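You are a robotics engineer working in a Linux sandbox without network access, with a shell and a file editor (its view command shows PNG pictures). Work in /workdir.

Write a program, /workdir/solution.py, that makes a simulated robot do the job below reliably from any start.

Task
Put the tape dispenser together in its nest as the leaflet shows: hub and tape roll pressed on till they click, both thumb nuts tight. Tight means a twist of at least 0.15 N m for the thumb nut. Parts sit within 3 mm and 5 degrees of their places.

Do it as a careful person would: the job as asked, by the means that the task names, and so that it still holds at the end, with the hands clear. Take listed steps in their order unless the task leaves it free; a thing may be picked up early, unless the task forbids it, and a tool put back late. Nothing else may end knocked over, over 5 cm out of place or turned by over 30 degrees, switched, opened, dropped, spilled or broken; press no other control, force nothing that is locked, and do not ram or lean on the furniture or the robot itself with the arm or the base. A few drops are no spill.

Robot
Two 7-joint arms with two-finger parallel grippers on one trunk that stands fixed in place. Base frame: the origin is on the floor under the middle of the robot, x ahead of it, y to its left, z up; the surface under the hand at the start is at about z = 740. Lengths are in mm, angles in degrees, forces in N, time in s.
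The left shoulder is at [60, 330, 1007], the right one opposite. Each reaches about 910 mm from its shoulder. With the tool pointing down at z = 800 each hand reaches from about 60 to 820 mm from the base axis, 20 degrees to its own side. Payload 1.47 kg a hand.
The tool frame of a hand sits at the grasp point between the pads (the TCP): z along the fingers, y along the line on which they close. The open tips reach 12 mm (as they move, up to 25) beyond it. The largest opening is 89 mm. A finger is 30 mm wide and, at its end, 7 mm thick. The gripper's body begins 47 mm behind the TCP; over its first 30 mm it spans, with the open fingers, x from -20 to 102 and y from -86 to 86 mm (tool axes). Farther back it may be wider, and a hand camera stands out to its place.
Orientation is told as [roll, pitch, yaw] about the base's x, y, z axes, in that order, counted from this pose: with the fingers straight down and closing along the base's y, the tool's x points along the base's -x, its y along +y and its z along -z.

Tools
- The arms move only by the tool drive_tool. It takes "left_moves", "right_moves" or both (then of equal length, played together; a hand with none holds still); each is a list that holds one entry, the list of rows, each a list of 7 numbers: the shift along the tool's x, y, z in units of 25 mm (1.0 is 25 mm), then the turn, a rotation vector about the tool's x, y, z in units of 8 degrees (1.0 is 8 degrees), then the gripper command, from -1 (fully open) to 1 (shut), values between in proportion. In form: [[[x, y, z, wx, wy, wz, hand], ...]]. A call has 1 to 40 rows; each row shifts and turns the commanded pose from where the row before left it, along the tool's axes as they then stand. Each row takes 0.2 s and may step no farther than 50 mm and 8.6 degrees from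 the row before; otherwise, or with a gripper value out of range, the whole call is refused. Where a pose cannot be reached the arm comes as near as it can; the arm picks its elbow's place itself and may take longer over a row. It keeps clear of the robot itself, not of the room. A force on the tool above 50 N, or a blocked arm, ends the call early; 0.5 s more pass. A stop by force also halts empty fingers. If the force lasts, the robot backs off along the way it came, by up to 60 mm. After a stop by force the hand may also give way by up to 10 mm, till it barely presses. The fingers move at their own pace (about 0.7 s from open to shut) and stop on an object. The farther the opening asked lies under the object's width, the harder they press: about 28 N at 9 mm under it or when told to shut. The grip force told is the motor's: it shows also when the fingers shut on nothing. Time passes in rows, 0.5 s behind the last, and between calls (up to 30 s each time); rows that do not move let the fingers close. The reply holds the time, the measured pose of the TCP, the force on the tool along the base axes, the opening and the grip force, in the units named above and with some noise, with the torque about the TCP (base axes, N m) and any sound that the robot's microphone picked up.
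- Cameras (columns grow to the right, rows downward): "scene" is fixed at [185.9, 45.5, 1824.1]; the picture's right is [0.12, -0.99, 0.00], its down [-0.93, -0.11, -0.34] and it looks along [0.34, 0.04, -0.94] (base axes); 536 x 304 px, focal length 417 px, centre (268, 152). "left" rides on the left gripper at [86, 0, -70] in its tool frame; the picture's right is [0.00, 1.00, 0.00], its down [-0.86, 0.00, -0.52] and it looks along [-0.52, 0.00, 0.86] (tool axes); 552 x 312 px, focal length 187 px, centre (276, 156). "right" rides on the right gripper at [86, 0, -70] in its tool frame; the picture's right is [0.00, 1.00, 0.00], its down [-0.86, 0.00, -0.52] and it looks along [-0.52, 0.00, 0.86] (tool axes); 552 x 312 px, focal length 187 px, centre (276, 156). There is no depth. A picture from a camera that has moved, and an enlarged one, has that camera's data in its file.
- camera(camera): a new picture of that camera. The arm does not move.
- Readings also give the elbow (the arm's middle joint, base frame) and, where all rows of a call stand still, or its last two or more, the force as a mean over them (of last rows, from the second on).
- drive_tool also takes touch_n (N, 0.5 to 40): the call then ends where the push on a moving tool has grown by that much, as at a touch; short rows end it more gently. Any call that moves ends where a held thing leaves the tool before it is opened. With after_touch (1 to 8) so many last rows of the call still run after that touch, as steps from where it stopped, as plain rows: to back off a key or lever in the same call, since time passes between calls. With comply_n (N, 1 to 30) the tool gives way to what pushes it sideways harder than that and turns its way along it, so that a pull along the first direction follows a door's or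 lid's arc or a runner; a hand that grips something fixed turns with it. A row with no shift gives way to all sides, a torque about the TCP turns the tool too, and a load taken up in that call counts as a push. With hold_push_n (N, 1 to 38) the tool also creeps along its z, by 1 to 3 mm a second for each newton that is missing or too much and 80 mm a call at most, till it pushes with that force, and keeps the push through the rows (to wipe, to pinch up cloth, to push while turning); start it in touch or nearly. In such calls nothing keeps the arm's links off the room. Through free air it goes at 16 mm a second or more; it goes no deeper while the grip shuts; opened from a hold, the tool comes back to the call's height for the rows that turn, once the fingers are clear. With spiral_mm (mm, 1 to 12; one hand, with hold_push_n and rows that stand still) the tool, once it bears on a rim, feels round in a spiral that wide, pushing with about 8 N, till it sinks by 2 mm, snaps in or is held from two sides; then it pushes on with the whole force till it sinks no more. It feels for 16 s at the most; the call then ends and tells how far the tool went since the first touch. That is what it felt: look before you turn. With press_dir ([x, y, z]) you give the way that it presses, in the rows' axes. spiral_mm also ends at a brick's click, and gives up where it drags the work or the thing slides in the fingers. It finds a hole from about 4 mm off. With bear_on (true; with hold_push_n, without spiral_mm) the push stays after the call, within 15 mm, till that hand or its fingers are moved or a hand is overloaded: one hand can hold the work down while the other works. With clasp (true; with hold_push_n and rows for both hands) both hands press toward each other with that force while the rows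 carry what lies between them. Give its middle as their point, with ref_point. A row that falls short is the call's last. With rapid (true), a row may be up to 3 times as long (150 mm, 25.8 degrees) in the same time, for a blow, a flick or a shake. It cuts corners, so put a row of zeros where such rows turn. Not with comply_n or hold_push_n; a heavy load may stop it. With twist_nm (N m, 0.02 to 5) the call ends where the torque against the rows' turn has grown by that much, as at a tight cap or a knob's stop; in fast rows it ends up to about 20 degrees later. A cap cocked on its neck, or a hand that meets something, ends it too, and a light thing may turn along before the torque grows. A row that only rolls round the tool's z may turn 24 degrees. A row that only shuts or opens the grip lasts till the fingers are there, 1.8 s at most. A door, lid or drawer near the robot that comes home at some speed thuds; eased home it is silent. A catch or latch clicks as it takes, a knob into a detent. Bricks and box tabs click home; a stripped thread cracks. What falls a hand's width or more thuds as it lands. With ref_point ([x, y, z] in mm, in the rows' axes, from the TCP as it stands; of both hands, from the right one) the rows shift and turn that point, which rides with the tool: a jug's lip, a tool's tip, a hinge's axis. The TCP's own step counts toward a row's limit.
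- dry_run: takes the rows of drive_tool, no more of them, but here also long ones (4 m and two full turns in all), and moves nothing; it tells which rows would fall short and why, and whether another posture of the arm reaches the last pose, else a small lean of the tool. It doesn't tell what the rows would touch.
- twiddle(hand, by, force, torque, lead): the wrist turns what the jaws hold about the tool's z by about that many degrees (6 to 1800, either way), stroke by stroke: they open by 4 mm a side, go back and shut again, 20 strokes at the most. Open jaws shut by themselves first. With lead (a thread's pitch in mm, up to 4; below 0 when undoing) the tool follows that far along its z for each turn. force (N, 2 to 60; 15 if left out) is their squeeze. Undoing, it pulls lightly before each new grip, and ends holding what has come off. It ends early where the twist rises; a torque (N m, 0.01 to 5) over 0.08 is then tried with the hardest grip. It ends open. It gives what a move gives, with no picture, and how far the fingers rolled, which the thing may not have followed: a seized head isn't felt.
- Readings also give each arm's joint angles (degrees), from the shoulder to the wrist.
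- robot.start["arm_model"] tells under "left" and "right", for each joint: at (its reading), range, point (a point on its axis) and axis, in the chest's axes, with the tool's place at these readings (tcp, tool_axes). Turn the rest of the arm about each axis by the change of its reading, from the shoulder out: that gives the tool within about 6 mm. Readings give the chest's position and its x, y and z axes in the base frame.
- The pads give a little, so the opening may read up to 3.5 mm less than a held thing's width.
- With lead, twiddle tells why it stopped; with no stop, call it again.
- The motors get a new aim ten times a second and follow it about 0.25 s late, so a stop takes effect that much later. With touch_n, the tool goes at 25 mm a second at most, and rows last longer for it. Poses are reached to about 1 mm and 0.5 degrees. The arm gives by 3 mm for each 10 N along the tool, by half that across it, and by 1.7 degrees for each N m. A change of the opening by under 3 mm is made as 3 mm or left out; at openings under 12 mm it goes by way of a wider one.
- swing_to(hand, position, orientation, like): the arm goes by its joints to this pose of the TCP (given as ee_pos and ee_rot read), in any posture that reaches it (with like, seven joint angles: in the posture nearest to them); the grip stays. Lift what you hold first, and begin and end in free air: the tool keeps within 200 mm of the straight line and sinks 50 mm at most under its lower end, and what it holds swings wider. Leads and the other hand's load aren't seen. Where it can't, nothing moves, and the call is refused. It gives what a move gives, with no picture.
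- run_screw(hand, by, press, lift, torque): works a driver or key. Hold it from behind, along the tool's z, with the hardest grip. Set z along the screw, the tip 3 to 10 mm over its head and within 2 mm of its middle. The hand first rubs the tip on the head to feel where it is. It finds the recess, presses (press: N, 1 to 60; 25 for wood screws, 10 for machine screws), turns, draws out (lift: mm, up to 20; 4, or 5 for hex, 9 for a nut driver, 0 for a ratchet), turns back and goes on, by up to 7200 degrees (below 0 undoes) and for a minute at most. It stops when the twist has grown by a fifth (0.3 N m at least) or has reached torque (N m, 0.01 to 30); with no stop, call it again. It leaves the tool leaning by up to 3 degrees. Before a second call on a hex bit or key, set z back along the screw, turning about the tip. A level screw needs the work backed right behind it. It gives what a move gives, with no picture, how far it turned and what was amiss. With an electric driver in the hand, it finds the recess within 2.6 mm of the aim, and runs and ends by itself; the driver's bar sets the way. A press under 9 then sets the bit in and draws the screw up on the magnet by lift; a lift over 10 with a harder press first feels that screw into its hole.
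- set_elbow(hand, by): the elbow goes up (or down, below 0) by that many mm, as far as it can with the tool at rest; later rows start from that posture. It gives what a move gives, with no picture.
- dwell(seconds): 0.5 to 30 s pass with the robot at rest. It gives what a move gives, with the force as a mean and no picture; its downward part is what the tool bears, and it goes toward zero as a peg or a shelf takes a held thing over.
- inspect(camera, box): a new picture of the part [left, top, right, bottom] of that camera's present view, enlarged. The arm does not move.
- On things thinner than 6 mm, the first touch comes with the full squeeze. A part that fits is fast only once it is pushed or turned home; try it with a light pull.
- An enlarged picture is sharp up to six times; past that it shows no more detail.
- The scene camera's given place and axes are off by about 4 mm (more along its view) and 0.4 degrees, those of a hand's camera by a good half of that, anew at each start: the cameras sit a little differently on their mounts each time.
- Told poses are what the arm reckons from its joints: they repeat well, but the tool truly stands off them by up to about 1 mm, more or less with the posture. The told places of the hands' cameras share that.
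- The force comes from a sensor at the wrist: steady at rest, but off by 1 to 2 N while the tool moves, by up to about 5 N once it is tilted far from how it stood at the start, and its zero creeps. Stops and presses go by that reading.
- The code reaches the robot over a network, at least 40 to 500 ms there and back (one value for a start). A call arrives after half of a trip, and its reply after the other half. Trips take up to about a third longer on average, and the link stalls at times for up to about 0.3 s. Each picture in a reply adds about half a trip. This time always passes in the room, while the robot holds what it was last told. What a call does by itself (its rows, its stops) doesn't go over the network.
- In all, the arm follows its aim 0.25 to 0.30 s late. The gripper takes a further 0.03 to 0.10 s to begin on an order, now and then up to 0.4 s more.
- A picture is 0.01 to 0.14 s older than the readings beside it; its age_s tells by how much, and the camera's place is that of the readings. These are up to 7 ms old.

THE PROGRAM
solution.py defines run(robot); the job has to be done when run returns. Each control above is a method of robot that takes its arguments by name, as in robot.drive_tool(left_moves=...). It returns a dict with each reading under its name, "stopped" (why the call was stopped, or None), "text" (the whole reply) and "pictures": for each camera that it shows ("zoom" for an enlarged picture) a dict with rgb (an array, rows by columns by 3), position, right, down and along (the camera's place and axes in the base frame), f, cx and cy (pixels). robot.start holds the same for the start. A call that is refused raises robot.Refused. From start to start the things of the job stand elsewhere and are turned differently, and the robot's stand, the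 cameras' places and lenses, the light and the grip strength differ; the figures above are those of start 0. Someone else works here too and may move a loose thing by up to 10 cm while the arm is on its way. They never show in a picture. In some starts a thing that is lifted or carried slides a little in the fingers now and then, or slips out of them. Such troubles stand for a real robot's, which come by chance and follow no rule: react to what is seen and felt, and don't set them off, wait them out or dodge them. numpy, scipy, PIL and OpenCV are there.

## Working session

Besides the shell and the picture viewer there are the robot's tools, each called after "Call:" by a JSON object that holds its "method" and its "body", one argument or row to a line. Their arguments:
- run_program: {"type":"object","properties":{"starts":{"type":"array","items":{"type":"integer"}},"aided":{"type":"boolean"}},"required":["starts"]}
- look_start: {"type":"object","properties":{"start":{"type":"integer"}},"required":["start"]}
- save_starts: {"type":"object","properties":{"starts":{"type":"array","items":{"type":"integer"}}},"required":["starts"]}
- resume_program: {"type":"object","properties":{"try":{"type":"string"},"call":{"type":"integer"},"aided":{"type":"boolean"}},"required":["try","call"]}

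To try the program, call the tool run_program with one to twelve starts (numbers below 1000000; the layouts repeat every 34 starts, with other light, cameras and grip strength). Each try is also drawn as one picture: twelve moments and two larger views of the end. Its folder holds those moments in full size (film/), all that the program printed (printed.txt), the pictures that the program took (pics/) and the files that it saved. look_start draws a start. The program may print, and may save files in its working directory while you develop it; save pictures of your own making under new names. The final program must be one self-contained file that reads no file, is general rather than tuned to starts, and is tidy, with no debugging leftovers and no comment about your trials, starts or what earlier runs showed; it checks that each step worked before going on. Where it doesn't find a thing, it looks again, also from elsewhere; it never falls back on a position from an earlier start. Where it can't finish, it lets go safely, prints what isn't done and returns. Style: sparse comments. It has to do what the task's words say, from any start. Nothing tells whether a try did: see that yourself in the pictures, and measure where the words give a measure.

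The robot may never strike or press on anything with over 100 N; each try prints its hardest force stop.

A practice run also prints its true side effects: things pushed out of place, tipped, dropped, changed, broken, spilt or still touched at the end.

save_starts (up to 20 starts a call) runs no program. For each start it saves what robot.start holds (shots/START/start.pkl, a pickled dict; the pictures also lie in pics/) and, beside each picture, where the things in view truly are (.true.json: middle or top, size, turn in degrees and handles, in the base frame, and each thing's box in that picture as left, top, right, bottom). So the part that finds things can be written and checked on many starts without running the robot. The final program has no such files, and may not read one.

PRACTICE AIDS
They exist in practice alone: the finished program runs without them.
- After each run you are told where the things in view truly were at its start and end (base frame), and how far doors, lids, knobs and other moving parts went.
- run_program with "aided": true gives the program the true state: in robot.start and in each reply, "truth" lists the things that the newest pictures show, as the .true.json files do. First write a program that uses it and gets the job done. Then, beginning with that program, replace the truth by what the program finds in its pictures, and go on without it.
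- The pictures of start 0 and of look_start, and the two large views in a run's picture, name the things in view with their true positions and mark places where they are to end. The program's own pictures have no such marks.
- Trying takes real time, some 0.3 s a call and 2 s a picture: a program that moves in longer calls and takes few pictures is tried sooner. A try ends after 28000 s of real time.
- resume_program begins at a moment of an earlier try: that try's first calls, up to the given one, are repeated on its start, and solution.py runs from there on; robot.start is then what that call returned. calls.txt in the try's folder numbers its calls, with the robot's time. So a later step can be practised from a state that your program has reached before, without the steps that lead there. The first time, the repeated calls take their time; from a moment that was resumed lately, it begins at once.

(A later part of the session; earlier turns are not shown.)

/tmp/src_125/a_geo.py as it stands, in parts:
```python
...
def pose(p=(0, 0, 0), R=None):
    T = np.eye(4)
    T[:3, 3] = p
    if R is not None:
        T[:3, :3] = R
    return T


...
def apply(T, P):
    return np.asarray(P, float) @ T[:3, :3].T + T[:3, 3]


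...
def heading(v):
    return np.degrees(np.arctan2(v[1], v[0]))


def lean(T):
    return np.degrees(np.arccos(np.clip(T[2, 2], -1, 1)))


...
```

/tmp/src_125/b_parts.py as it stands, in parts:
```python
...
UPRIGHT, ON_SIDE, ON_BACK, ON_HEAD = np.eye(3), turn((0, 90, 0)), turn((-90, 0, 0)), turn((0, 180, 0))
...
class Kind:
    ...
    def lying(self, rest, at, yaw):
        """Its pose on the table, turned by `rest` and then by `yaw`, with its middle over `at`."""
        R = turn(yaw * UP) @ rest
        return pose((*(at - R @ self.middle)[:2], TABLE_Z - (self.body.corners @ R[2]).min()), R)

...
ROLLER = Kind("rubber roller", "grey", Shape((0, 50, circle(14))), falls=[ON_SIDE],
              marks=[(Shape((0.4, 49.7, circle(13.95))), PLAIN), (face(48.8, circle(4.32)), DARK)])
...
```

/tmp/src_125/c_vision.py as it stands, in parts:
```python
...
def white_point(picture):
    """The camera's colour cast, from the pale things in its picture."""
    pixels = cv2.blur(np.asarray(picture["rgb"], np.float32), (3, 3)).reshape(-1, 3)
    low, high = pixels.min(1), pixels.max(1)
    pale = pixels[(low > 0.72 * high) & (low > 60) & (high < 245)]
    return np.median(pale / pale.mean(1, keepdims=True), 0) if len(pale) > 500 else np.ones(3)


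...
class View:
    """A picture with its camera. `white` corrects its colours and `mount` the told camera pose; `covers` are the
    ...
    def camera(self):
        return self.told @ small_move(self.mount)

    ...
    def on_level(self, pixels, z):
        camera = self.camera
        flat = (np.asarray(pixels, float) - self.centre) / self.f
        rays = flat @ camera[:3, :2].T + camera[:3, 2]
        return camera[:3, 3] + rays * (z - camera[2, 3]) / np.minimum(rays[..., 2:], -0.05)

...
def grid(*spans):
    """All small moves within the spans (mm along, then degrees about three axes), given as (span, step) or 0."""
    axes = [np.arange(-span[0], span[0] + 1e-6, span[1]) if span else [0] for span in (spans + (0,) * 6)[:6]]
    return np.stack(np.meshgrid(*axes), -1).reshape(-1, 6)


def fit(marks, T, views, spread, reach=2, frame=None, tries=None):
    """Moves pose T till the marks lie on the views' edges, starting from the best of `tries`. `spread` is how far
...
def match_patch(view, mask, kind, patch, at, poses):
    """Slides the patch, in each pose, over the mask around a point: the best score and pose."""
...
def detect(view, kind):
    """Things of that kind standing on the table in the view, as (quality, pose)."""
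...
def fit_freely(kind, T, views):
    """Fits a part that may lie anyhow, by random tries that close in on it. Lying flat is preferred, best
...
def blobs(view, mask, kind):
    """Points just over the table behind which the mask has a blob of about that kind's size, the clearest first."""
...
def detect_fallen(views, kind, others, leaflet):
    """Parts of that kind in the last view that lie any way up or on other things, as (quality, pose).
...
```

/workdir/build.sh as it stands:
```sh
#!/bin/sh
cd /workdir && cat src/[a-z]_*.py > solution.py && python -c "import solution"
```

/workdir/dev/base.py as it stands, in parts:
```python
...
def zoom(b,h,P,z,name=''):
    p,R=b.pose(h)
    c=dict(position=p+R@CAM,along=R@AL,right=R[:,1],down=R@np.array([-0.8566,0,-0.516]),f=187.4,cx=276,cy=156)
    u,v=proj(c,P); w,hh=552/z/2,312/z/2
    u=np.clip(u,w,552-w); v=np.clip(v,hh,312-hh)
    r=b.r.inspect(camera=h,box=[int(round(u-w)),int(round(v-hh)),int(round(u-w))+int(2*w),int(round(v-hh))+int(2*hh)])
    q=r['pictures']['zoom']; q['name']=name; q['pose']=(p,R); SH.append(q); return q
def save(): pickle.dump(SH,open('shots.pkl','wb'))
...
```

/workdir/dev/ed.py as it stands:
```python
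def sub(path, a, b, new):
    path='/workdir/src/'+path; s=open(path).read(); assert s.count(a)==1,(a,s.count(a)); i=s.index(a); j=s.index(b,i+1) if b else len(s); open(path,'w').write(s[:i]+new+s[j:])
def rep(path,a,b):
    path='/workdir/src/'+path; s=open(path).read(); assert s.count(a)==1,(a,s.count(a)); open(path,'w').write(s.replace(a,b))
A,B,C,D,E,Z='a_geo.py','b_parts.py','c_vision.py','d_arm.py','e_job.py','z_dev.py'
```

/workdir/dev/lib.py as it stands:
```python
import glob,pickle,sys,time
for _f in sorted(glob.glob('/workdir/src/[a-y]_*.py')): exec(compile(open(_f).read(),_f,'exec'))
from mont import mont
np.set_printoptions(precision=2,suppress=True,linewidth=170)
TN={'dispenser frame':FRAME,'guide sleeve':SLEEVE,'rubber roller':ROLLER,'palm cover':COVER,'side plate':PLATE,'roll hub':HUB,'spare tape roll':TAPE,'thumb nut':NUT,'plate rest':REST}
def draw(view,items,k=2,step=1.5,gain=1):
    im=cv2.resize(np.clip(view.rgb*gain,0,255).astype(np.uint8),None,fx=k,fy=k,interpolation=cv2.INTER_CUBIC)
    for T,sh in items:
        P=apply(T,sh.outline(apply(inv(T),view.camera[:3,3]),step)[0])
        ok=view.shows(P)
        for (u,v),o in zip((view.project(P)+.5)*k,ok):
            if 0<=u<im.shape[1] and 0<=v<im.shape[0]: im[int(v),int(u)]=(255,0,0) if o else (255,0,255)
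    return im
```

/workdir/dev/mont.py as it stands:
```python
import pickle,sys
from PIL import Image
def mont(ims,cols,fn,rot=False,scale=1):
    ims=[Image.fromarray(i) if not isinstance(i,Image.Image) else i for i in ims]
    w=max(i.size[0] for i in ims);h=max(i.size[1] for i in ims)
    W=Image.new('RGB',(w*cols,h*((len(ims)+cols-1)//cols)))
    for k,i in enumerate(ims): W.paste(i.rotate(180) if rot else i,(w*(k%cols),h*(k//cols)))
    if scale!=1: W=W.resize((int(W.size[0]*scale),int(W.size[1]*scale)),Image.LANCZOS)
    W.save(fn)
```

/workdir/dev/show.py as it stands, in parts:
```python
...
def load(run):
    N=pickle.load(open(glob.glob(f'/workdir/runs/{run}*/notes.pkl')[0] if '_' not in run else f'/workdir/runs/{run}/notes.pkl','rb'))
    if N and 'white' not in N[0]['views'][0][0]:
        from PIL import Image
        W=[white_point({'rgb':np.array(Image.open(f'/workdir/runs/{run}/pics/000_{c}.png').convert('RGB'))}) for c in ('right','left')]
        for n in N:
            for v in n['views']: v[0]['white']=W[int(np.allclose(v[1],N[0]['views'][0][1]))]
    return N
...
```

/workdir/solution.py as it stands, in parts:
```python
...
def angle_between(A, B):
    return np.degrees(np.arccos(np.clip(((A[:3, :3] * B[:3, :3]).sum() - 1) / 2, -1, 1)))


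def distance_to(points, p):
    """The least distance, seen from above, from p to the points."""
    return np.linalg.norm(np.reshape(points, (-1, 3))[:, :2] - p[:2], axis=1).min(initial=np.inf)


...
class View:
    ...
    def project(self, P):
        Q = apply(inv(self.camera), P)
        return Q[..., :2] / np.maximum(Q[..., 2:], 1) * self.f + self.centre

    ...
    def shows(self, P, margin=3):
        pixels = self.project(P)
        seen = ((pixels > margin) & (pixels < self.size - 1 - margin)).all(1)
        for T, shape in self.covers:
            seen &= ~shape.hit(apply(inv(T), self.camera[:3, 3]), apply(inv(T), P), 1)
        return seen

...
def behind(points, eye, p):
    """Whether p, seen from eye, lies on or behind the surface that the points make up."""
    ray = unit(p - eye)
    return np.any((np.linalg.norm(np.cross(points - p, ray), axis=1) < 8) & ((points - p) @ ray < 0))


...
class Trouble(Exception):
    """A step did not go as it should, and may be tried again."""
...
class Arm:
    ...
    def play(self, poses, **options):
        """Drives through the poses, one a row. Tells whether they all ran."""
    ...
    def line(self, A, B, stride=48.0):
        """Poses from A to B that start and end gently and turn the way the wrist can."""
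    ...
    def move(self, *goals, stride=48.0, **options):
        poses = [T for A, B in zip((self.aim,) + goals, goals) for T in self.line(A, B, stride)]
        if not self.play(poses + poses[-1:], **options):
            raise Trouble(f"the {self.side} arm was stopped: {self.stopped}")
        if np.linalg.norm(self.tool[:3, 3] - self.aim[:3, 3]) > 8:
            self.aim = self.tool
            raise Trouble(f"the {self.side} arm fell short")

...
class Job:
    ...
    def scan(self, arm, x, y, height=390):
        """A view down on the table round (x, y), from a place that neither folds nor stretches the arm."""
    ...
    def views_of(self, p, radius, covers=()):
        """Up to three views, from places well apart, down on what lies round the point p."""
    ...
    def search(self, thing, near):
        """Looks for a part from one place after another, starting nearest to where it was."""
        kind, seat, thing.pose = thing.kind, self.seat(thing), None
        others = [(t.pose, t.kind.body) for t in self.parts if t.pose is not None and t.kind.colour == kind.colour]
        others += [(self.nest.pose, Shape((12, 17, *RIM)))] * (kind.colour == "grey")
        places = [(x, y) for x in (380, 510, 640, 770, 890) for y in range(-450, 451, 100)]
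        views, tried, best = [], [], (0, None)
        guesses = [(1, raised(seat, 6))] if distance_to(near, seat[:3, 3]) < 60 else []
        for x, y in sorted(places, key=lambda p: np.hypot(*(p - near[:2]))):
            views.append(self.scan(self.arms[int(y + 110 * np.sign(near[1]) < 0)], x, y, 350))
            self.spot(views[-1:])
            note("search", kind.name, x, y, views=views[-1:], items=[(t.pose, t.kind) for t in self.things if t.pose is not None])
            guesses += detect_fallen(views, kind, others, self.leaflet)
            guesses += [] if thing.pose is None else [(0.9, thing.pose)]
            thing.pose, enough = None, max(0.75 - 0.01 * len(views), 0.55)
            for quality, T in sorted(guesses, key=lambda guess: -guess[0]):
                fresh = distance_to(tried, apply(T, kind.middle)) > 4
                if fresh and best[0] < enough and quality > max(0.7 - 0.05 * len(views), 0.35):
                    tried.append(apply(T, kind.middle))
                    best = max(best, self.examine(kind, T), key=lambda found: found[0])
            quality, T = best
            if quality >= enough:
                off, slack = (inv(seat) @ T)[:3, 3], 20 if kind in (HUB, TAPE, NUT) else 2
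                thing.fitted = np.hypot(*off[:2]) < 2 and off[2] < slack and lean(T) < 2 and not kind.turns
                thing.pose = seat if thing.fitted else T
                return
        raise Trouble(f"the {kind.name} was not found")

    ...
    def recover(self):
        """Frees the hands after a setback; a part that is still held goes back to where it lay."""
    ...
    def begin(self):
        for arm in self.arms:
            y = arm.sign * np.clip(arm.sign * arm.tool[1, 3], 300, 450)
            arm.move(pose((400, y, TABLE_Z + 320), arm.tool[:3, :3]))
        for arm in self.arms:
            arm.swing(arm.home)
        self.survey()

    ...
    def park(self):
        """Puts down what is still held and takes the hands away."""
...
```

```bash
cd /workdir; cp /tmp/solution_125.py solution.py; dev/s.sh 126 | cut -c1-500; cat src/c_vision.py; ls runs/125_start227/pics | sed -n '100,112p'; ls runs/125_start227/pics | wc -l; cat runs/125_start227/pics/060*.json; grep calibrated runs/126_start227/log.txt
```

```text
126:227  PLATE*l FRAMEl. HUBr20. ROLLl. SLEEVEl. ROLLERl. COVER*l20 COVERl.(1.2) PLATEl !held thing left tool!?{0.16 z814}?+ !side plate was not found!?{0.17 z812}?+ !side plate was not found!?{0.12 z811}?+{0.29 z784}?+ !side plate was not found!?{0.19 z813}?+ !side plate was not found! ###Lost: the side plate was not found


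# ---------------------------------------------------------------- vision

# Each colour's range of hue, and its least chroma as a share of the brightness plus a margin.
COLOURS = {"orange": (-10, 20, 0.13, 5), "wood": (20, 44, 0.12, 5), "yellow": (44, 68, 0.06, 12),
           "table": (175, 199, 0.15, 5), "blue": (201, 260, 0.25, 12)}


def white_point(picture):
    """The camera's colour cast, from the pale things in its picture."""
    pixels = cv2.blur(np.asarray(picture["rgb"], np.float32), (3, 3)).reshape(-1, 3)
    low, high = pixels.min(1), pixels.max(1)
    pale = pixels[(low > 0.72 * high) & (low > 60) & (high < 245)]
    return np.median(pale / pale.mean(1, keepdims=True), 0) if len(pale) > 500 else np.ones(3)


def colour_masks(rgb):
    """Sorts the pixels by hue, which glare leaves alone."""
    r, g, b = cv2.split(rgb)
    across, along = 0.866 * (g - b), r - (g + b) / 2
    hue = (np.degrees(np.arctan2(across, along)) + 30) % 360 - 30
    chroma, value = np.hypot(across, along), rgb.max(2)
    masks = {name: (hue >= first) & (hue < last) & (chroma > share * value + least)
             for name, (first, last, share, least) in COLOURS.items()}
    masks["grey"] = ~np.any(list(masks.values()), 0)
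    return {name: mask.astype(np.float32) for name, mask in masks.items()}


def sample(image, pixels, how=cv2.INTER_LINEAR):
    pixels = pixels.astype(np.float32)
    return cv2.remap(image, pixels[..., 0], pixels[..., 1], how)


class View:
    """A picture with its camera. `white` corrects its colours and `mount` the told camera pose; `covers` are the
    (pose, shape) in the way."""

    def __init__(self, picture, white, mount, covers):
        self.rgb = cv2.GaussianBlur(np.float32(picture["rgb"] / white), (0, 0), 0.7)
        self.masks = colour_masks(self.rgb)
        self.size = np.array(self.rgb.shape[1::-1])
        self.f, self.centre = picture["f"], np.array([picture["cx"], picture["cy"]]) - 0.5
        self.told, self.mount, self.covers = camera_pose(picture), mount, list(covers)

    @property
    def camera(self):
        return self.told @ small_move(self.mount)

    def project(self, P):
        Q = apply(inv(self.camera), P)
        return Q[..., :2] / np.maximum(Q[..., 2:], 1) * self.f + self.centre

    def on_level(self, pixels, z):
        camera = self.camera
        flat = (np.asarray(pixels, float) - self.centre) / self.f
        rays = flat @ camera[:3, :2].T + camera[:3, 2]
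        return camera[:3, 3] + rays * (z - camera[2, 3]) / np.minimum(rays[..., 2:], -0.05)

    def shows(self, P, margin=3):
        pixels = self.project(P)
        seen = ((pixels > margin) & (pixels < self.size - 1 - margin)).all(1)
        for T, shape in self.covers:
            seen &= ~shape.hit(apply(inv(T), self.camera[:3, 3]), apply(inv(T), P), 1)
        return seen

    @cached_property
    def grain_lines(self):
        """At each pixel the doubled angle of the edge there as a vector, short where it is faint."""
        gx, gy = (cv2.Sobel(self.rgb, -1, *order) for order in ((1, 0), (0, 1)))
        xx, yy, xy = (cv2.GaussianBlur(g.sum(2), (0, 0), 1) for g in (gx * gx, gy * gy, gx * gy))
        return np.dstack([xx - yy, 2 * xy]) / (xx + yy + 4 * np.median(xx + yy) + 1)[..., None]

    def trace(self, T, shape):
        """The shape's outline where it is in view: points, outward directions, their pixels and pixels per mm."""
        step = np.clip(np.ptp(shape.corners, axis=0).max() / 30, 0.5, 3)
        P, N, along = shape.outline(apply(inv(T), self.camera[:3, 3]), step)
        P, N, along = apply(T, P), N @ T[:3, :3].T, along @ T[:3, :3].T
        seen = self.shows(P)
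        P, N, along = P[seen], N[seen], along[seen]
        pixels = self.project(P)
        outward, tangent = (self.project(P + 0.1 * N) - pixels) * 10, unit(self.project(P + 0.1 * along) - pixels)
        return P, N, pixels, outward - tangent * (outward * tangent).sum(1)[:, None]

    def edges(self, T, shape, inside, reach):
        """Looks for the shape's outline up to `reach` mm from where pose T puts it. Gives, for each outline point
        in view, the point, its outward direction, how far outward the edge is (nan if none) and a pixel's size."""
        P, N, pixels, outward = self.trace(T, shape)
        grain = 1 / np.linalg.norm(outward, axis=1)
        if not len(P):
            return P, N, grain, grain
        coloured = inside in self.masks
        half = int(np.clip((reach if coloured else min(reach, 1.2)) / np.median(grain), 2, 60)) + 2
        s = np.arange(-half, half + 0.1, 0.5)
        lines = np.clip(pixels[:, None] + s[:, None] * unit(outward)[:, None], 0, self.size - 1)
        rgb = sample(self.rgb, lines, cv2.INTER_CUBIC)
        change = rgb[:, :-2] - rgb[:, 2:]
        if not coloured:
            drop = change @ (0.7, 0.3, 0) * inside if inside else 0.7 * np.linalg.norm(change, axis=2)
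        elif reach > 1:
            member = sample(self.masks[inside], lines)
            drop = 5 * (member[:, :-2] - member[:, 2:])
        else:
            member = sample(self.masks[inside], lines)
            contrast = np.array([[1.0, 0, 0]]) if inside == "wood" else unit(rgb[:, 0] - rgb[:, -1])
            drop = (change * contrast[:, None]).sum(2)
            drop *= (member[:, :len(s) // 2].max(1) > 0.5)[:, None] & (member[:, -1:] < 0.5)
        peaks = (drop[:, 1:-1] >= np.maximum(drop[:, :-2], drop[:, 2:])) & (drop[:, 1:-1] > 1.5)
        merit = peaks * np.sqrt(np.abs(drop[:, 1:-1])) * (1 - 0.6 * np.abs(s[2:-2]) / half)
        k = merit.argmax(1) + 1
        a, b, c = (drop[np.arange(len(k)), k + j] for j in (-1, 0, 1))
        shift = 0.25 * (a - c) / np.minimum(a - 2 * b + c, -1e-6)
        return P, N, np.where(peaks.any(1), (s[k + 1] + shift) * grain, np.nan), grain


def camera_pose(picture):
    u, _, v = np.linalg.svd(np.array([picture["right"], picture["down"], picture["along"]], float).T)
    return pose(picture["position"], u @ v)


def edge_rows(view, T, marks, reach):
    """Edge measurements of one view: points, directions, offsets, weights, and the share that fits."""
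    P, N, off, grain = (np.concatenate(x) for x in zip(*[view.edges(T, *mark, reach) for mark in marks]))
    found = np.isfinite(off)
    share = np.sum(np.abs(off[found]) < 0.3 + 0.7 * grain[found]) / max(len(off), 30)
    P, N, off, grain = P[found], N[found], off[found], grain[found]
    return P, N, off, np.sqrt(16 / max(len(off), 32)) / (0.1 + 0.2 * grain), share


def agreement(marks, T, view, moves=np.eye(4)[None]):
    """How well the marks run along the view's edges after each of the moves, up to 1."""
    P, _, _, outward = (np.concatenate(x) for x in zip(*[view.trace(T, shape) for shape, _ in marks]))
    if len(P) < 10:
        return np.zeros(len(moves))
    u, v = unit(outward).T
    lines = sample(view.grain_lines, view.project(P @ moves[:, :3, :3].transpose(0, 2, 1) + moves[:, None, :3, 3]))
    return (lines[..., 0] @ (u * u - v * v) + lines[..., 1] @ (2 * u * v)) / len(P)


def leverage(P, N, frame):
    """How far each point moves along N for a small move (mm, degrees) of `frame` along and about its own axes."""
    N = N @ frame[:3, :3]
    return np.c_[N, np.radians(np.cross(apply(inv(frame), P), N))]


def robust_step(J, off, weight, so_far, spread, reach):
    step = np.zeros(J.shape[1])
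    for scale in (reach, reach / 2, reach / 3, reach / 3):
        w = weight / np.sqrt(1 + ((off - J @ step) / scale) ** 2)
        A, b = np.vstack([J * w[:, None], np.diag(1 / spread)]), np.r_[off * w, -so_far / spread]
        step = np.linalg.lstsq(A, b, rcond=None)[0]
    return step


def grid(*spans):
    """All small moves within the spans (mm along, then degrees about three axes), given as (span, step) or 0."""
    axes = [np.arange(-span[0], span[0] + 1e-6, span[1]) if span else [0] for span in (spans + (0,) * 6)[:6]]
    return np.stack(np.meshgrid(*axes), -1).reshape(-1, 6)


def fit(marks, T, views, spread, reach=2, frame=None, tries=None):
    """Moves pose T till the marks lie on the views' edges, starting from the best of `tries`. `spread` is how far
    it is likely off along and about the axes of `frame`. Gives the pose and how well it agrees with each view."""
    frame = T if frame is None else frame
    local, spread, x = inv(frame) @ T, np.maximum(spread, 1e-3), np.zeros(6)
    if tries is not None:
        moves = np.tile(np.eye(4), (len(tries), 1, 1))
        moves[:, :3, 3], moves[:, :3, :3] = tries[:, :3], Rotation.from_rotvec(tries[:, 3:], degrees=True).as_matrix()
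        scores = sum(agreement(marks, T, view, frame @ moves @ inv(frame)) for view in views)
        x += tries[np.argmax(scores - 0.005 * np.log1p((tries / spread) ** 2).sum(1))]
    for reach in [r for r in (reach, reach, reach / 2, reach / 4) if r > 1] + [1, 0.7, 0.7]:
        moved = frame @ small_move(x)
        rows = [edge_rows(view, moved @ local, marks, reach)[:4] for view in views]
        P, N, off, weight = (np.concatenate(r) for r in zip(*rows))
        x += robust_step(leverage(P, N, moved), off, weight / max(reach / 2, 1), x, np.hypot(spread, x / 2), reach)
    T = frame @ small_move(x) @ local
    return T, np.concatenate([agreement(marks, T, view) for view in views])


def calibrate(mount, nest, views):
    """Finds, from views of the nest, how a camera truly sits (into `mount`) and where the nest is."""
    spread, x = np.array([2.5, 2.5, 2.5, 0.25, 0.25, 0.25, 20, 20, 1e-3, 1e-3, 1e-3, 10]), np.zeros(12)
    for reach in (10, 6, 3, 1, 0.7, 0.7):
        T, rows = nest @ small_move(x[6:]), []
        for view in views:
            P, N, off, weight, _ = edge_rows(view, T, NEST.marks, reach)
            rows.append((np.c_[-leverage(P, N, view.camera), leverage(P, N, T)], off, weight))
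        x += robust_step(*(np.concatenate(r) for r in zip(*rows)), x, spread, reach)
        mount[:] = x[:6]
    return nest @ small_move(x[6:])


def match_patch(view, mask, kind, patch, at, poses):
    """Slides the patch, in each pose, over the mask around a point: the best score and pose."""
    cell, play = np.clip(kind.radius / 40, 0.6, 3), 0.6 * kind.radius
    eye, z = view.camera[:3, 3], at[2]
    slant = np.hypot(*(at - eye)[:2]) / (eye[2] - z)
    inner, extra = int((kind.radius + slant * kind.height + 8) / cell), int(play / cell)
    offsets = np.arange(-inner - extra, inner + extra + 1) * cell
    pixels = view.project(at + np.stack(np.meshgrid(offsets, offsets, [0]), -1)[:, :, 0])
    picture = sample(mask - 0.4, pixels) + 0.4
    best = (-1, None)
    for T in poses:
        rays = apply(T, patch.corners) - eye
        shadow = eye[:2] + rays[:, :2] * (z - eye[2]) / rays[:, 2:]
        centring = at[:2] - (shadow.min(0) + shadow.max(0)) / 2
        inside = np.zeros((2 * inner + 1,) * 2, np.float32)
        patch.paint(inside, (shadow + centring - at[:2]) / cell + inner)
        around = cv2.dilate(inside, cv2.getStructuringElement(cv2.MORPH_ELLIPSE, (13, 13)))
        around -= cv2.dilate(inside, np.ones((3, 3)))
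        scores = cv2.matchTemplate(picture, inside / inside.sum() - around / around.sum(), cv2.TM_CCORR)
        _, score, _, where = cv2.minMaxLoc(cv2.GaussianBlur(scores, (3, 3), 0))
        if score > best[0]:
            best = (score, pose((*(centring + (np.array(where) - extra) * cell), 0)) @ T)
    return best


def detect(view, kind):
    """Things of that kind standing on the table in the view, as (quality, pose)."""
    eye, z = view.camera[:3, 3], TABLE_Z + kind.patch.corners[:, 2].mean()
    mask = cv2.morphologyEx(view.masks[kind.colour], cv2.MORPH_OPEN, np.ones((3, 3)))
    loops, _ = cv2.findContours(mask.astype(np.uint8), cv2.RETR_LIST, cv2.CHAIN_APPROX_SIMPLE)
    span = np.ptp(kind.patch.corners[:, :2], axis=0).max() / 2
    found = []
    for loop in loops:
        if cv2.contourArea(loop, True) > -12:
            continue
        (x, y), radius = cv2.minEnclosingCircle(view.on_level(loop[:, 0], z)[:, :2].astype(np.float32))
        if not 0.65 * span < radius < 2.2 * kind.radius or np.hypot(x - eye[0], y - eye[1]) > 1.6 * (eye[2] - z):
            continue
        at = np.array([x, y, z])
        poses = [kind.lying(UPRIGHT, at, yaw) for yaw in range(0, kind.turns or 1, 10)]
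        score, T = match_patch(view, view.masks[kind.colour], kind, kind.patch, at, poses)
        if score < 0.3:
            continue
        for tilt in (4, 15) if kind is PLATE else (0,):
            spread = (9, 9, 8 if tilt else 0, tilt, tilt, 9 if kind.turns else 0)
            F, (match,) = fit(kind.marks, T, [view], spread, 6, tries=None if kind.turns else grid((6, 1), (6, 1)))
            quality = match * score ** 0.3 * view.shows(apply(F, kind.patch.corners)).mean()
            found.append((quality, raised(F, max(kind.sunk(F), 0))))
    return found


def fit_freely(kind, T, views):
    """Fits a part that may lie anyhow, by random tries that close in on it. Lying flat is preferred, best
    on the table or the nest's board. Gives the quality and the pose."""
    rng, spread, marks = np.random.default_rng(0), np.array([3, 3, 6, 15, 15, 5]), kind.marks_at(T)
    for scale in (2, 1.2, 0.6):
        tries = rng.normal(size=(2000, 6)) * rng.random((2000, 1)) * spread * scale
        T, match = fit(marks, T, views, spread, 3, pose(apply(T, kind.middle)), tries)
    middle, options = apply(T, kind.middle), [(match.mean() - 0.08, T)]
    rest, axis = kind.rest_at(T), 2 if toppled(T) else 0
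    top = middle if toppled(T) else middle + T[:3, 2] * kind.height / 2
    flat = kind.lying(rest, top, heading(T[:, axis]) - heading(rest[:, axis]))
    for floor, play in ((0, 0), (12, 0), (middle[2] - apply(flat, kind.middle)[2], 4)):
        tries = grid((3, 1), (3, 1), (play, 2))
        T, match = fit(marks, raised(flat, floor), views, (2, 2, play, 0, 0, 3), 2, pose(middle), tries)
        options.append((match.mean() - 0.01 * play, T))
    quality, T = max(options, key=lambda option: option[0])
    points = apply(T, kind.patch.points)
    if kind.colour != "grey":
        quality *= min(5 * np.mean([sample(v.masks[kind.colour], v.project(points)[None]) for v in views]), 1)
    return quality * (points[:, 2].min() > TABLE_Z - 6), T


def blobs(view, mask, kind):
    """Points just over the table behind which the mask has a blob of about that kind's size, the clearest first."""
    size = (0.75 if kind is TAPE else 0.45) * kind.radius * view.f / (view.camera[2, 3] - TABLE_Z)
    near, far = (cv2.GaussianBlur(mask, (0, 0), k * size, borderType=cv2.BORDER_CONSTANT) for k in (1, 2.5))
    response = near - 0.7 * far
    v, u = np.nonzero((response == cv2.dilate(response, np.ones((15, 15)))) & (response > 0.06))
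    order = np.argsort(-response[v, u])
    return view.on_level(np.c_[u, v][order], TABLE_Z + min(kind.middle[2], 0.5 * kind.radius))


def detect_fallen(views, kind, others, leaflet):
    """Parts of that kind in the last view that lie any way up or on other things, as (quality, pose).
    The earlier views tell their height. `others` are the known (pose, shape) of like colour."""
    view, found = views[-1], []
    known = np.zeros(view.size[::-1], np.float32)
    for T, shape in others:
        shape.paint(known, view.project(apply(T, shape.corners)))
    mask = view.masks[kind.colour] * (1 - 0.7 * cv2.dilate(known, np.ones((3, 3))))
    eye = view.camera[:3, 3]
    spots = [at for at in blobs(view, mask, kind) if view.shows(at[None])[0] and not behind(leaflet, eye, at)]
    for at, rest in product(spots[:4], kind.rests):
        patch, span = (kind.patch, kind.turns or 1) if rest is UPRIGHT else (kind.body, 360)
        score, T = match_patch(view, mask, kind, patch, at, [kind.lying(rest, at, yaw) for yaw in range(0, span, 10)])
        middle = apply(T, kind.middle)
        seeing = [other for other in views if other.shows(middle[None], 10)[0]][-4:]
        if score > 0.25 and len(seeing) > 1:
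            ray = np.r_[unit(eye - middle), 0, 0, 0]
            tries = np.vstack([grid((4.5, 1.5), (4.5, 1.5)) + s * ray for s in range(0, 100, 3)])
            T, _ = fit(kind.marks_at(T), T, seeing, (4, 4, 10, 0, 0, 5), 3, pose(middle), tries)
            found.append(fit_freely(kind, T, seeing))
    return found


def find_leaflet(views):
    """Points on the leaflet, which leans back from a line behind which no view shows the table."""
    cells = np.stack(np.meshgrid(steps(700, 1000, 4), steps(-520, 520, 4), [TABLE_Z]), -1)[:, :, 0]
    seen = np.array([view.shows(cells.reshape(-1, 3)).reshape(cells.shape[:2]) for view in views])
    bare = seen & [sample(view.masks["table"], view.project(cells)) > 0.5 for view in views]
    picture = np.float32(seen.any(0) - 2 * bare.any(0))
    x, y = np.meshgrid(steps(-60, 60, 4), steps(-260, 260, 4))
    options = []
    for yaw in range(-9, 10):
        depth = x + y * np.radians(yaw)
        foot = (np.abs(depth) < 24) * np.where((depth > 0) & (np.abs(y) < LEAFLET_WIDTH / 2), 1, -1)
        _, score, _, (i, j) = cv2.minMaxLoc(cv2.matchTemplate(picture, np.float32(foot), cv2.TM_CCORR))
        options.append((score, *(cells[j, i] + (60, 260, 0)), yaw))
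    return apply(flat_pose(*max(options)[1:]), LEAFLET)


def behind(points, eye, p):
    """Whether p, seen from eye, lies on or behind the surface that the points make up."""
    ray = unit(p - eye)
    return np.any((np.linalg.norm(np.cross(points - p, ray), axis=1) < 8) & ((points - p) @ ray < 0))
197_left.png
208_zoom.json
208_zoom.png
210_zoom.json
210_zoom.png
211_zoom.json
211_zoom.png
221_zoom.json
221_zoom.png
237_zoom.json
237_zoom.png
239_zoom.json
239_zoom.png
416
# calibrated right [-0.23 0.92 4.26 -0.12 0.09 0.07] <644.8 90.1 740.0|0.0 -0.0 -89.9> 0.97
# calibrated left [3.13 1.04 -2.45 0.25 0.13 0.01] <645.6 90.9 740.0|0.0 -0.0 -89.9> 0.97cat: 'runs/125_start227/pics/060*.json': No such file or directory
```

```bash
cd /workdir; cat dev/show.py | head -50; grep -n "^#" runs/126_start227/log.txt | grep -vE "settled|spot|search" | sed -n '/plan side plate  /,$p' | head -30 | cut -c1-200
```

```text
from lib import *
KN={k.name:k for k in KINDS}
def load(run):
    N=pickle.load(open(glob.glob(f'/workdir/runs/{run}*/notes.pkl')[0] if '_' not in run else f'/workdir/runs/{run}/notes.pkl','rb'))
    if N and 'white' not in N[0]['views'][0][0]:
        from PIL import Image
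        W=[white_point({'rgb':np.array(Image.open(f'/workdir/runs/{run}/pics/000_{c}.png').convert('RGB'))}) for c in ('right','left')]
        for n in N:
            for v in n['views']: v[0]['white']=W[int(np.allclose(v[1],N[0]['views'][0][1]))]
    return N
def mk(v): return View(v[0],v[0]['white'],v[1],[(T,Shape(*s)) for T,s in v[2]])
if __name__=='__main__':
    N=load(sys.argv[1]); ims=[]
    for i in sys.argv[2].split(','):
        n=N[int(i)]
        for v in n['views']:
            v=mk(v); ims.append(draw(v,[(T,m[0]) for T,k in n['items'] for m in KN[k].marks]+[(T,Shape(*s)) for T,s in n.get('shapes',[])],k=1,step=.7 if n['tag']=='post' else 2,gain=float(sys.argv[3]) if len(sys.argv)>3 else 1))
    mont(ims,min(3,len(ims)),'/workdir/dev/a.png')
390:# plan side plate  3.81 left 64.70 0.00 30 <644.2 132.0 811.0|0.0 -0.0 -89.8>
396:# sight side plate <461.3 -1.1 740.2|0.1 -1.1 0.3> <0.1 0.1 -0.1|0.7 -0.5 0.0> [0.98 0.97] @36
406:# closed 12.10 <-0.2 -0.0 1.0|-0.0 0.0 -0.1>
409:# TROUBLE the left arm was stopped: stopped in row 16 (left hand): the held thing left the tool; the commanded pose is now the measured one 
421:# examine side plate 0.16 <640.4 131.2 814.3|-24.0 -19.6 -81.4> @38
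605:# TROUBLE the side plate was not found 
618:# examine side plate 0.17 <642.2 130.0 812.3|-25.8 -18.2 -82.5> @89
799:# TROUBLE the side plate was not found 
812:# examine side plate 0.12 <641.8 129.8 811.1|-33.0 -25.0 -75.6> @140
840:# examine side plate 0.29 <613.6 109.3 783.9|104.4 52.2 -109.6> @147
998:# TROUBLE the side plate was not found 
1011:# examine side plate 0.19 <642.1 130.9 812.9|-21.5 -13.2 -84.1> @192
1192:# TROUBLE the side plate was not found 
1193:# Lost: the side plate was not found
1196:# cpu 61
```

```bash
cd /workdir/dev; cat lib.py | head -40; cat ../runs/125_start227/pics/239_zoom.json; ls ../runs/125_start227/pics | grep png | sed -n '52,215p' | sed 's/_zoom.png//' | tr '\n' ' '
```

```text
import glob,pickle,sys,time
for _f in sorted(glob.glob('/workdir/src/[a-y]_*.py')): exec(compile(open(_f).read(),_f,'exec'))
from mont import mont
np.set_printoptions(precision=2,suppress=True,linewidth=170)
TN={'dispenser frame':FRAME,'guide sleeve':SLEEVE,'rubber roller':ROLLER,'palm cover':COVER,'side plate':PLATE,'roll hub':HUB,'spare tape roll':TAPE,'thumb nut':NUT,'plate rest':REST}
def draw(view,items,k=2,step=1.5,gain=1):
    im=cv2.resize(np.clip(view.rgb*gain,0,255).astype(np.uint8),None,fx=k,fy=k,interpolation=cv2.INTER_CUBIC)
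    for T,sh in items:
        P=apply(T,sh.outline(apply(inv(T),view.camera[:3,3]),step)[0])
        ok=view.shows(P)
        for (u,v),o in zip((view.project(P)+.5)*k,ok):
            if 0<=u<im.shape[1] and 0<=v<im.shape[0]: im[int(v),int(u)]=(255,0,0) if o else (255,0,255)
    return im
{"position": [729.3, -77.7, 922.0], "right": [-0.7051, -0.7092, 0.0001], "down": [-0.6078, 0.6044, 0.5151], "along": [-0.3652, 0.3631, -0.8571], "f": 1024.4, "cx": 295.1, "cy": 186.1, "age_s": 0.041}210 211 221 237 239 240_left.png 250 252 253 263 265 267 268_left.png 280 282 284 286 289 291 293 295 297 299 302 304 306 309 312 315 317 320 323 325 327 331 334 336 339 341 343 346 349 351 353 356 358 362 365 367 370 373 375 379 381 384 386 388 390 392 395 399 402 404 406 410 412 415 418 420 423 426 428 430 432 436 438 440 442 446 449 454 456 458 461 464 469 471 474 476 478 480 482 485 487 489 491 493 495 498 500 502 504 507 510 512 514 517 521 523 525 528 530 533 536 538 541 544 547 549 551 553 557 559 562 564 566 568 572 574 578 581 583 585 588 590 592 594 596 598 601 603 607 610 613 617 619 621 626 629 633 635 637 639 642 644 646 648 
```

```bash
cd /workdir/dev; python - <<'E'
import glob
from PIL import Image, ImageDraw
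fs=sorted(glob.glob('../runs/125_start227/pics/*.png'))
fs=[f for f in fs if int(f.split('/')[-1][:3])>=262][:12]
fs2=[f for f in sorted(glob.glob('../runs/125_start227/pics/*.png'))][-8:]
W=Image.new('RGB',(4*400,5*226))
for i,f in enumerate(fs+fs2):
    im=Image.open(f).convert('RGB').resize((400,226)); ImageDraw.Draw(im).text((3,3),f.split('/')[-1],fill='yellow'); W.paste(im,(i%4*400,i//4*226))
W.save('a.png')
E
```

```text
(no output)
```

View /workdir/dev/a.png

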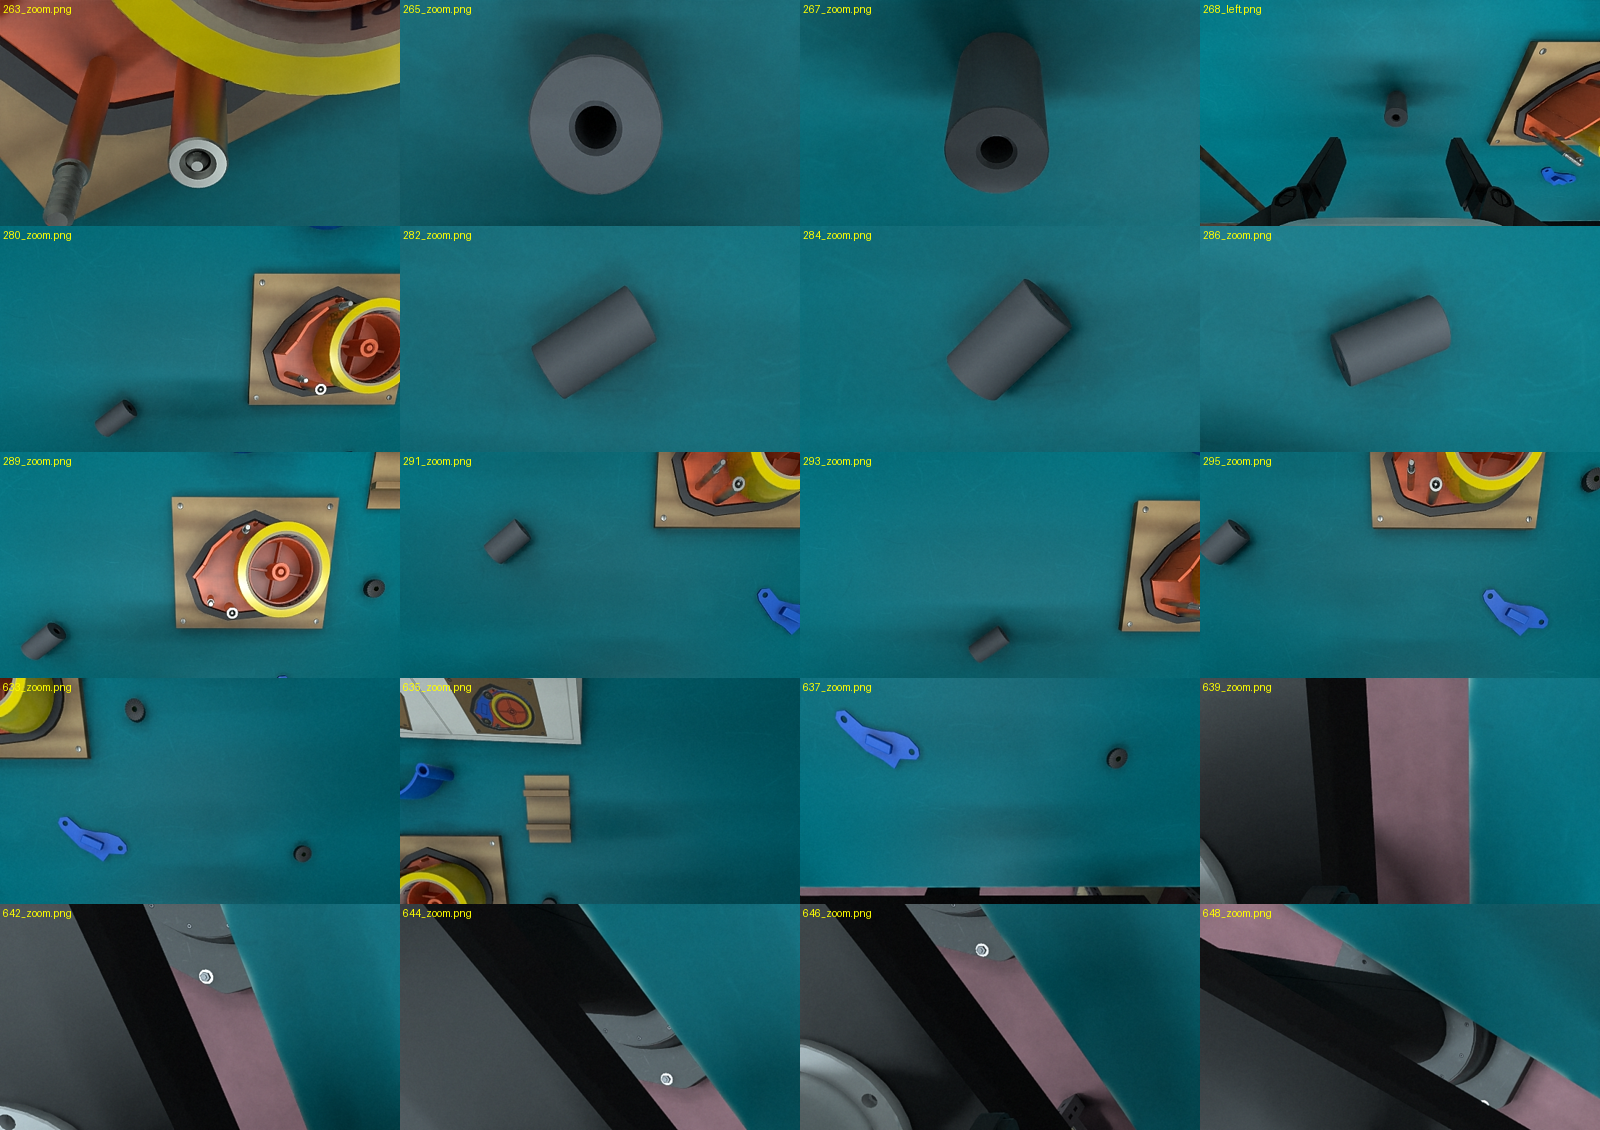

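```bash
cd /workdir/dev; cat > t30.py <<'E'
from lib import *
import json
from PIL import Image
D='../runs/125_start227/pics/'
W=white_point({'rgb':np.array(Image.open(D+'000_left.png').convert('RGB'))})
M=np.array([3.13,1.04,-2.45,0.25,0.13,0.01])
def V(n):
    p=json.load(open(D+'%03d_zoom.json'%n)); p['rgb']=np.array(Image.open(D+'%03d_zoom.png'%n).convert('RGB')); return View(p,W,M,[])
calls=[l.split() for l in open('../runs/125_start227/calls.txt')]
ts=[float(c[1]) for c in calls if len(c)>3 and c[3]=='inspect']
ns=sorted(int(f.split('/')[-1][:3]) for f in glob.glob(D+'*zoom.png'))
if __name__=='__main__':
  print(len(ts),len(ns))
  for n,t in zip(ns,ts):
    if n<280 or n>600: continue
    v=V(n); mask=v.masks['grey']; best=None
    for at in blobs(v,mask,ROLLER)[:4]:
        if not (480<at[0]<640 and 250<at[1]<420): continue
        s,T=match_patch(v,mask,ROLLER,ROLLER.body,at,[ROLLER.lying(ON_SIDE,at,y) for y in range(0,180,10)])
        T,m=fit(ROLLER.marks[:1],T,[v],(3,3,0,0,0,5),3,pose(apply(T,ROLLER.middle)),grid((4,1),(4,1),0,0,0,(6,2)))
        if m[0]>.5: print(n,t,'f%d'%v.f,apply(T,ROLLER.middle)[:2],round(heading(T[:,2])%180,1),round(s,2),m)
E
python t30.py
```

```text
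198 198
280 391.1 f352 [546.78 371.67] 126.6 0.81 [0.87]
282 393.9 f688 [546.62 371.58] 126.3 0.92 [0.88]
284 396.0 f696 [546.57 371.84] 126.3 0.89 [0.91]
286 398.3 f650 [546.42 371.45] 126.3 0.9 [0.91]
289 401.8 f351 [547.06 371.49] 126.4 0.77 [0.9]
291 405.3 f350 [547.47 371.92] 126.6 0.86 [0.84]
293 409.1 f351 [546.68 372.04] 126.5 0.84 [0.81]
295 413.3 f352 [547.28 371.67] 126.4 0.79 [0.87]
302 423.8 f351 [546.89 371.71] 126.3 0.89 [0.8]
312 442.6 f350 [546.66 371.96] 126.1 0.86 [0.75]
320 456.0 f350 [547.   371.42] 126.4 0.86 [0.87]
469 719.8 f350 [546.99 371.82] 126.7 0.81 [0.86]
471 722.7 f685 [546.62 371.68] 126.3 0.92 [0.87]
474 724.8 f694 [546.72 371.89] 126.4 0.88 [0.91]
476 727.1 f646 [546.15 371.26] 126.3 0.9 [0.91]
478 730.6 f348 [546.92 371.48] 126.5 0.78 [0.9]
480 733.9 f346 [547.36 371.69] 126.6 0.86 [0.84]
482 737.6 f349 [546.68 371.63] 126.4 0.84 [0.81]
485 743.2 f350 [547.23 371.72] 126.3 0.81 [0.87]
491 753.8 f350 [547.15 371.91] 126.4 0.89 [0.8]
500 769.3 f352 [546.46 371.75] 126.5 0.86 [0.76]
507 782.6 f349 [546.65 371.56] 126.3 0.86 [0.88]
```

```bash
cd /workdir/dev; grep -A4 "def distance_to\|def toppled\|def lean\|def angle_between" ../src/a_geo.py; cat > t31.py <<'E'
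from t30 import *
def f(q,T): return '%.2f %s lean %.0f'%(q,apply(T,ROLLER.middle),lean(T))
v=V(280); d=detect(v,ROLLER); print([f(*x) for x in d])
close=[V(n) for n in (282,284,286)]
for q,T in d:
    if q>.5: print('examine',f(*fit_freely(ROLLER,T,close)))
vs=[v]
for n in (289,291,293):
    vs.append(V(n)); g=detect_fallen(vs,ROLLER,[],np.zeros((0,3))); print(n,[f(*x) for x in g])
    q,T=max(g,key=lambda x:x[0]); print('  examine',f(*fit_freely(ROLLER,T,close)))
for n in (639,642,644,646,648):
    v=V(n); print(n,v.camera[:3,3],v.on_level([v.size/2],754))
E
python t31.py
```

```text
def lean(T):
    return np.degrees(np.arccos(np.clip(T[2, 2], -1, 1)))


def toppled(T):
    return lean(T) > 55


def upside_down(T):
--
def angle_between(A, B):
    return np.degrees(np.arccos(np.clip(((A[:3, :3] * B[:3, :3]).sum() - 1) / 2, -1, 1)))


def distance_to(points, p):
    """The least distance, seen from above, from p to the points."""
    return np.linalg.norm(np.reshape(points, (-1, 3))[:, :2] - p[:2], axis=1).min(initial=np.inf)


['0.50 [546.91 371.34 765.  ] lean 0']
examine 0.00 [546.13 372.83 754.1 ] lean 58
289 ['0.51 [548.6  368.51 764.35] lean 54', '0.88 [546.85 371.66 754.05] lean 90', '0.29 [688.67 103.33 765.  ] lean 0', '0.00 [693.09  99.67 741.97] lean 0', '0.29 [594.47 120.97 783.12] lean 6', '0.00 [576.69  90.9  742.24] lean 23']
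  examine 0.90 [546.48 371.75 754.05] lean 90
291 ['0.00 [546.31 372.51 751.81] lean 59', '0.87 [547.03 371.75 754.05] lean 90', '0.19 [593.41 156.34 814.72] lean 90', '0.17 [620.06 145.16 766.05] lean 90']
  examine 0.90 [546.49 371.75 754.05] lean 90
293 ['0.51 [544.86 373.68 760.18] lean 71', '0.85 [546.98 371.76 754.05] lean 90', '0.33 [595.53 132.06 754.05] lean 90']
  examine 0.90 [546.54 371.66 754.05] lean 90
639 [ 287.94 -182.12  993.65] [[ 205.8  -259.44  754.  ]]
642 [ 328.52 -262.64  992.35] [[ 207.53 -258.23  754.  ]]
644 [ 327.46 -344.26  992.85] [[ 208.75 -257.16  754.  ]]
646 [ 337.44 -333.45  992.55] [[ 211.29 -327.86  754.  ]]
648 [ 296.34 -453.8   992.74] [[ 215.73 -322.83  754.  ]]
```

```bash
cd /workdir/dev; cat > /tmp/e.py <<'E'
from ed import *
rep(E,'''                fresh = distance_to(tried, apply(T, kind.middle)) > 4
                if fresh and best[0] < enough and quality > max(0.7 - 0.05 * len(views), 0.35):
                    tried.append(apply(T, kind.middle))
''','''                alike = [apply(E, kind.middle) for E in tried if angle_between(E, T) < 20]
                fresh = distance_to(alike, apply(T, kind.middle)) > 4
                if fresh and best[0] < enough and quality > max(0.7 - 0.05 * len(views), 0.35):
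                    tried.append(T)
''')
rep(C,'''    spots = [at for at in blobs(view, mask, kind) if view.shows(at[None])[0] and not behind(leaflet, eye, at)]
''','''    spots = [at for at in blobs(view, mask, kind)
             if view.shows(at[None])[0] and over_table(view, at) and not behind(leaflet, eye, at)]
''')
rep(C,'''def detect_fallen(''','''def over_table(view, p):
    """Whether the point p lies within what the view shows of the table."""
    bare = cv2.findNonZero(cv2.erode(view.masks["table"], np.ones((5, 5))))
    return bare is not None and cv2.pointPolygonTest(cv2.convexHull(bare), view.project(p).tolist(), True) > -10


def detect_fallen(''')
rep(D,'''        poses = [T for A, B in zip((self.aim,) + goals, goals) for T in self.line(A, B, stride)]
        if not self.play(poses + poses[-1:], **options):
            raise Trouble(f"the {self.side} arm was stopped: {self.stopped}")
''','''        way = [self.aim] + [T for A, B in zip((self.aim,) + goals, goals) for T in self.line(A, B, stride)]
        if not self.play(way[1:] + way[-1:], **options):
            trouble = Trouble(f"the {self.side} arm was stopped: {self.stopped}")
            if "blocked" in self.stopped:
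                reached = np.argmin([np.linalg.norm(T - self.tool) + angle_between(T, self.tool) for T in way])
                self.play(self.line(self.aim, way[max(reached - 3, 0)], 24))
            raise trouble
''')
E
PYTHONPATH=. python /tmp/e.py; cat > t32.py <<'E'
from t30 import *
rej=[];n_ok=0
for n in ns:
    if n<280: continue
    v=V(n)
    if v.f>400: continue
    for at in blobs(v,v.masks['grey'],ROLLER):
        if over_table(v,at): n_ok+=1; (at[0]<290 or at[1]<-560) and print('kept',n,at[:2].round())
        elif n<466: rej.append(tuple(int(x) for x in at[:2]))
print(n_ok,len(rej)); print([r for r in rej if 280<r[0]<860 and r[1]>-520])
E
python t32.py | tail -20; cd ..; ./build.sh; cat >> solution.py <<'E'
def _run(robot):
    job=Job(robot)
    job.survey=lambda:None
    job.begin()
    R=job.arms[1]
    job.scan(R,380,-150,350)
    for p in ((207,-258,754),(213,-325,754),(213,-325,754),(290,-400,754),(290,-520,754)):
        try: job.views_of(np.array(p,float),ROLLER.radius+5); print('ok',p)
        except Trouble as t: print(p,t,R.stopped,R.tool[:3,3],R.joints); job.recover()
    job.park()
E
```

```text
kept 415 [230. 719.]
kept 528 [209. 220.]
kept 585 [229. 719.]
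318 174
[(608, 95), (630, 119), (626, 166), (695, 111), (629, 174), (698, 112), (647, 136)]
```

Call:
{"method": "run_program", "body": {
  "starts": [227],
  "aided": true
}}

```text
start 227: the program ran to its end; ended at 56 s after 35 calls; force stops 0; side effects: none; picture: runs/127_start227/film.png
truly, at the start (base frame, mm): dispenser frame middle [520.0, 312.0, 776.0], turned 14.0 degrees; guide sleeve middle [668.0, -18.0, 765.0], turned 153.0 degrees; rubber roller middle [648.0, 351.0, 765.0], turned 93.0 degrees; palm cover middle [793.0, 94.0, 765.0], turned 109.0 degrees; side plate middle [637.0, 112.0, 758.0], turned -150.0 degrees; roll hub middle [831.0, -237.0, 759.0], turned -143.0 degrees; spare tape roll middle [448.0, -136.0, 764.0], turned -132.0 degrees; thumb nut middle [619.0, -73.0, 746.0], turned -31.0 degrees; thumb nut middle [441.0, -301.0, 746.0], turned 50.0 degrees; plate rest middle [760.0, -80.0, 747.0], turned -90.0 degrees
truly, at the end (base frame, mm): dispenser frame middle [520.0, 312.0, 776.0], turned 14.0 degrees; guide sleeve middle [668.0, -18.0, 765.0], turned 153.0 degrees; rubber roller middle [648.0, 351.0, 765.0], turned 93.0 degrees; palm cover middle [793.0, 94.0, 765.0], turned 109.0 degrees; side plate middle [637.0, 112.0, 758.0], turned -150.0 degrees; roll hub middle [831.0, -237.0, 759.0], turned -143.0 degrees; spare tape roll middle [448.0, -136.0, 764.0], turned -132.0 degrees; thumb nut middle [619.0, -73.0, 746.0], turned -31.0 degrees; thumb nut middle [441.0, -301.0, 746.0], turned 50.0 degrees
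ok (207, -258, 754)
(213, -325, 754) the right arm was stopped: stopped in row 5 (right hand): the arm was blocked (forearm on something outside); the commanded pose is now the measured one stopped in row 3 (right hand): the arm was blocked (forearm on something outside); the commanded pose is now the measured one [ 235.5 -384.8  894.8] [   8.1 -100.2  -39.   180.   -38.4   85.7   -4.7]
(213, -325, 754) the right arm was stopped: stopped in row 3 (right hand): the arm was blocked (forearm on something outside); the commanded pose is now the measured one None [ 235.4 -385.3  895. ] [   7.5 -100.2  -38.6  180.2  -38.    85.5   -4.8]
(290, -400, 754) the right arm was stopped: stopped in row 3 (right hand): the arm was blocked (forearm on something outside); the commanded pose is now the measured one None [ 235.7 -385.1  894.3] [  5.4 -97.7 -37.1 180.3 -35.7  83.3  -7.3]
ok (290, -520, 754)
```

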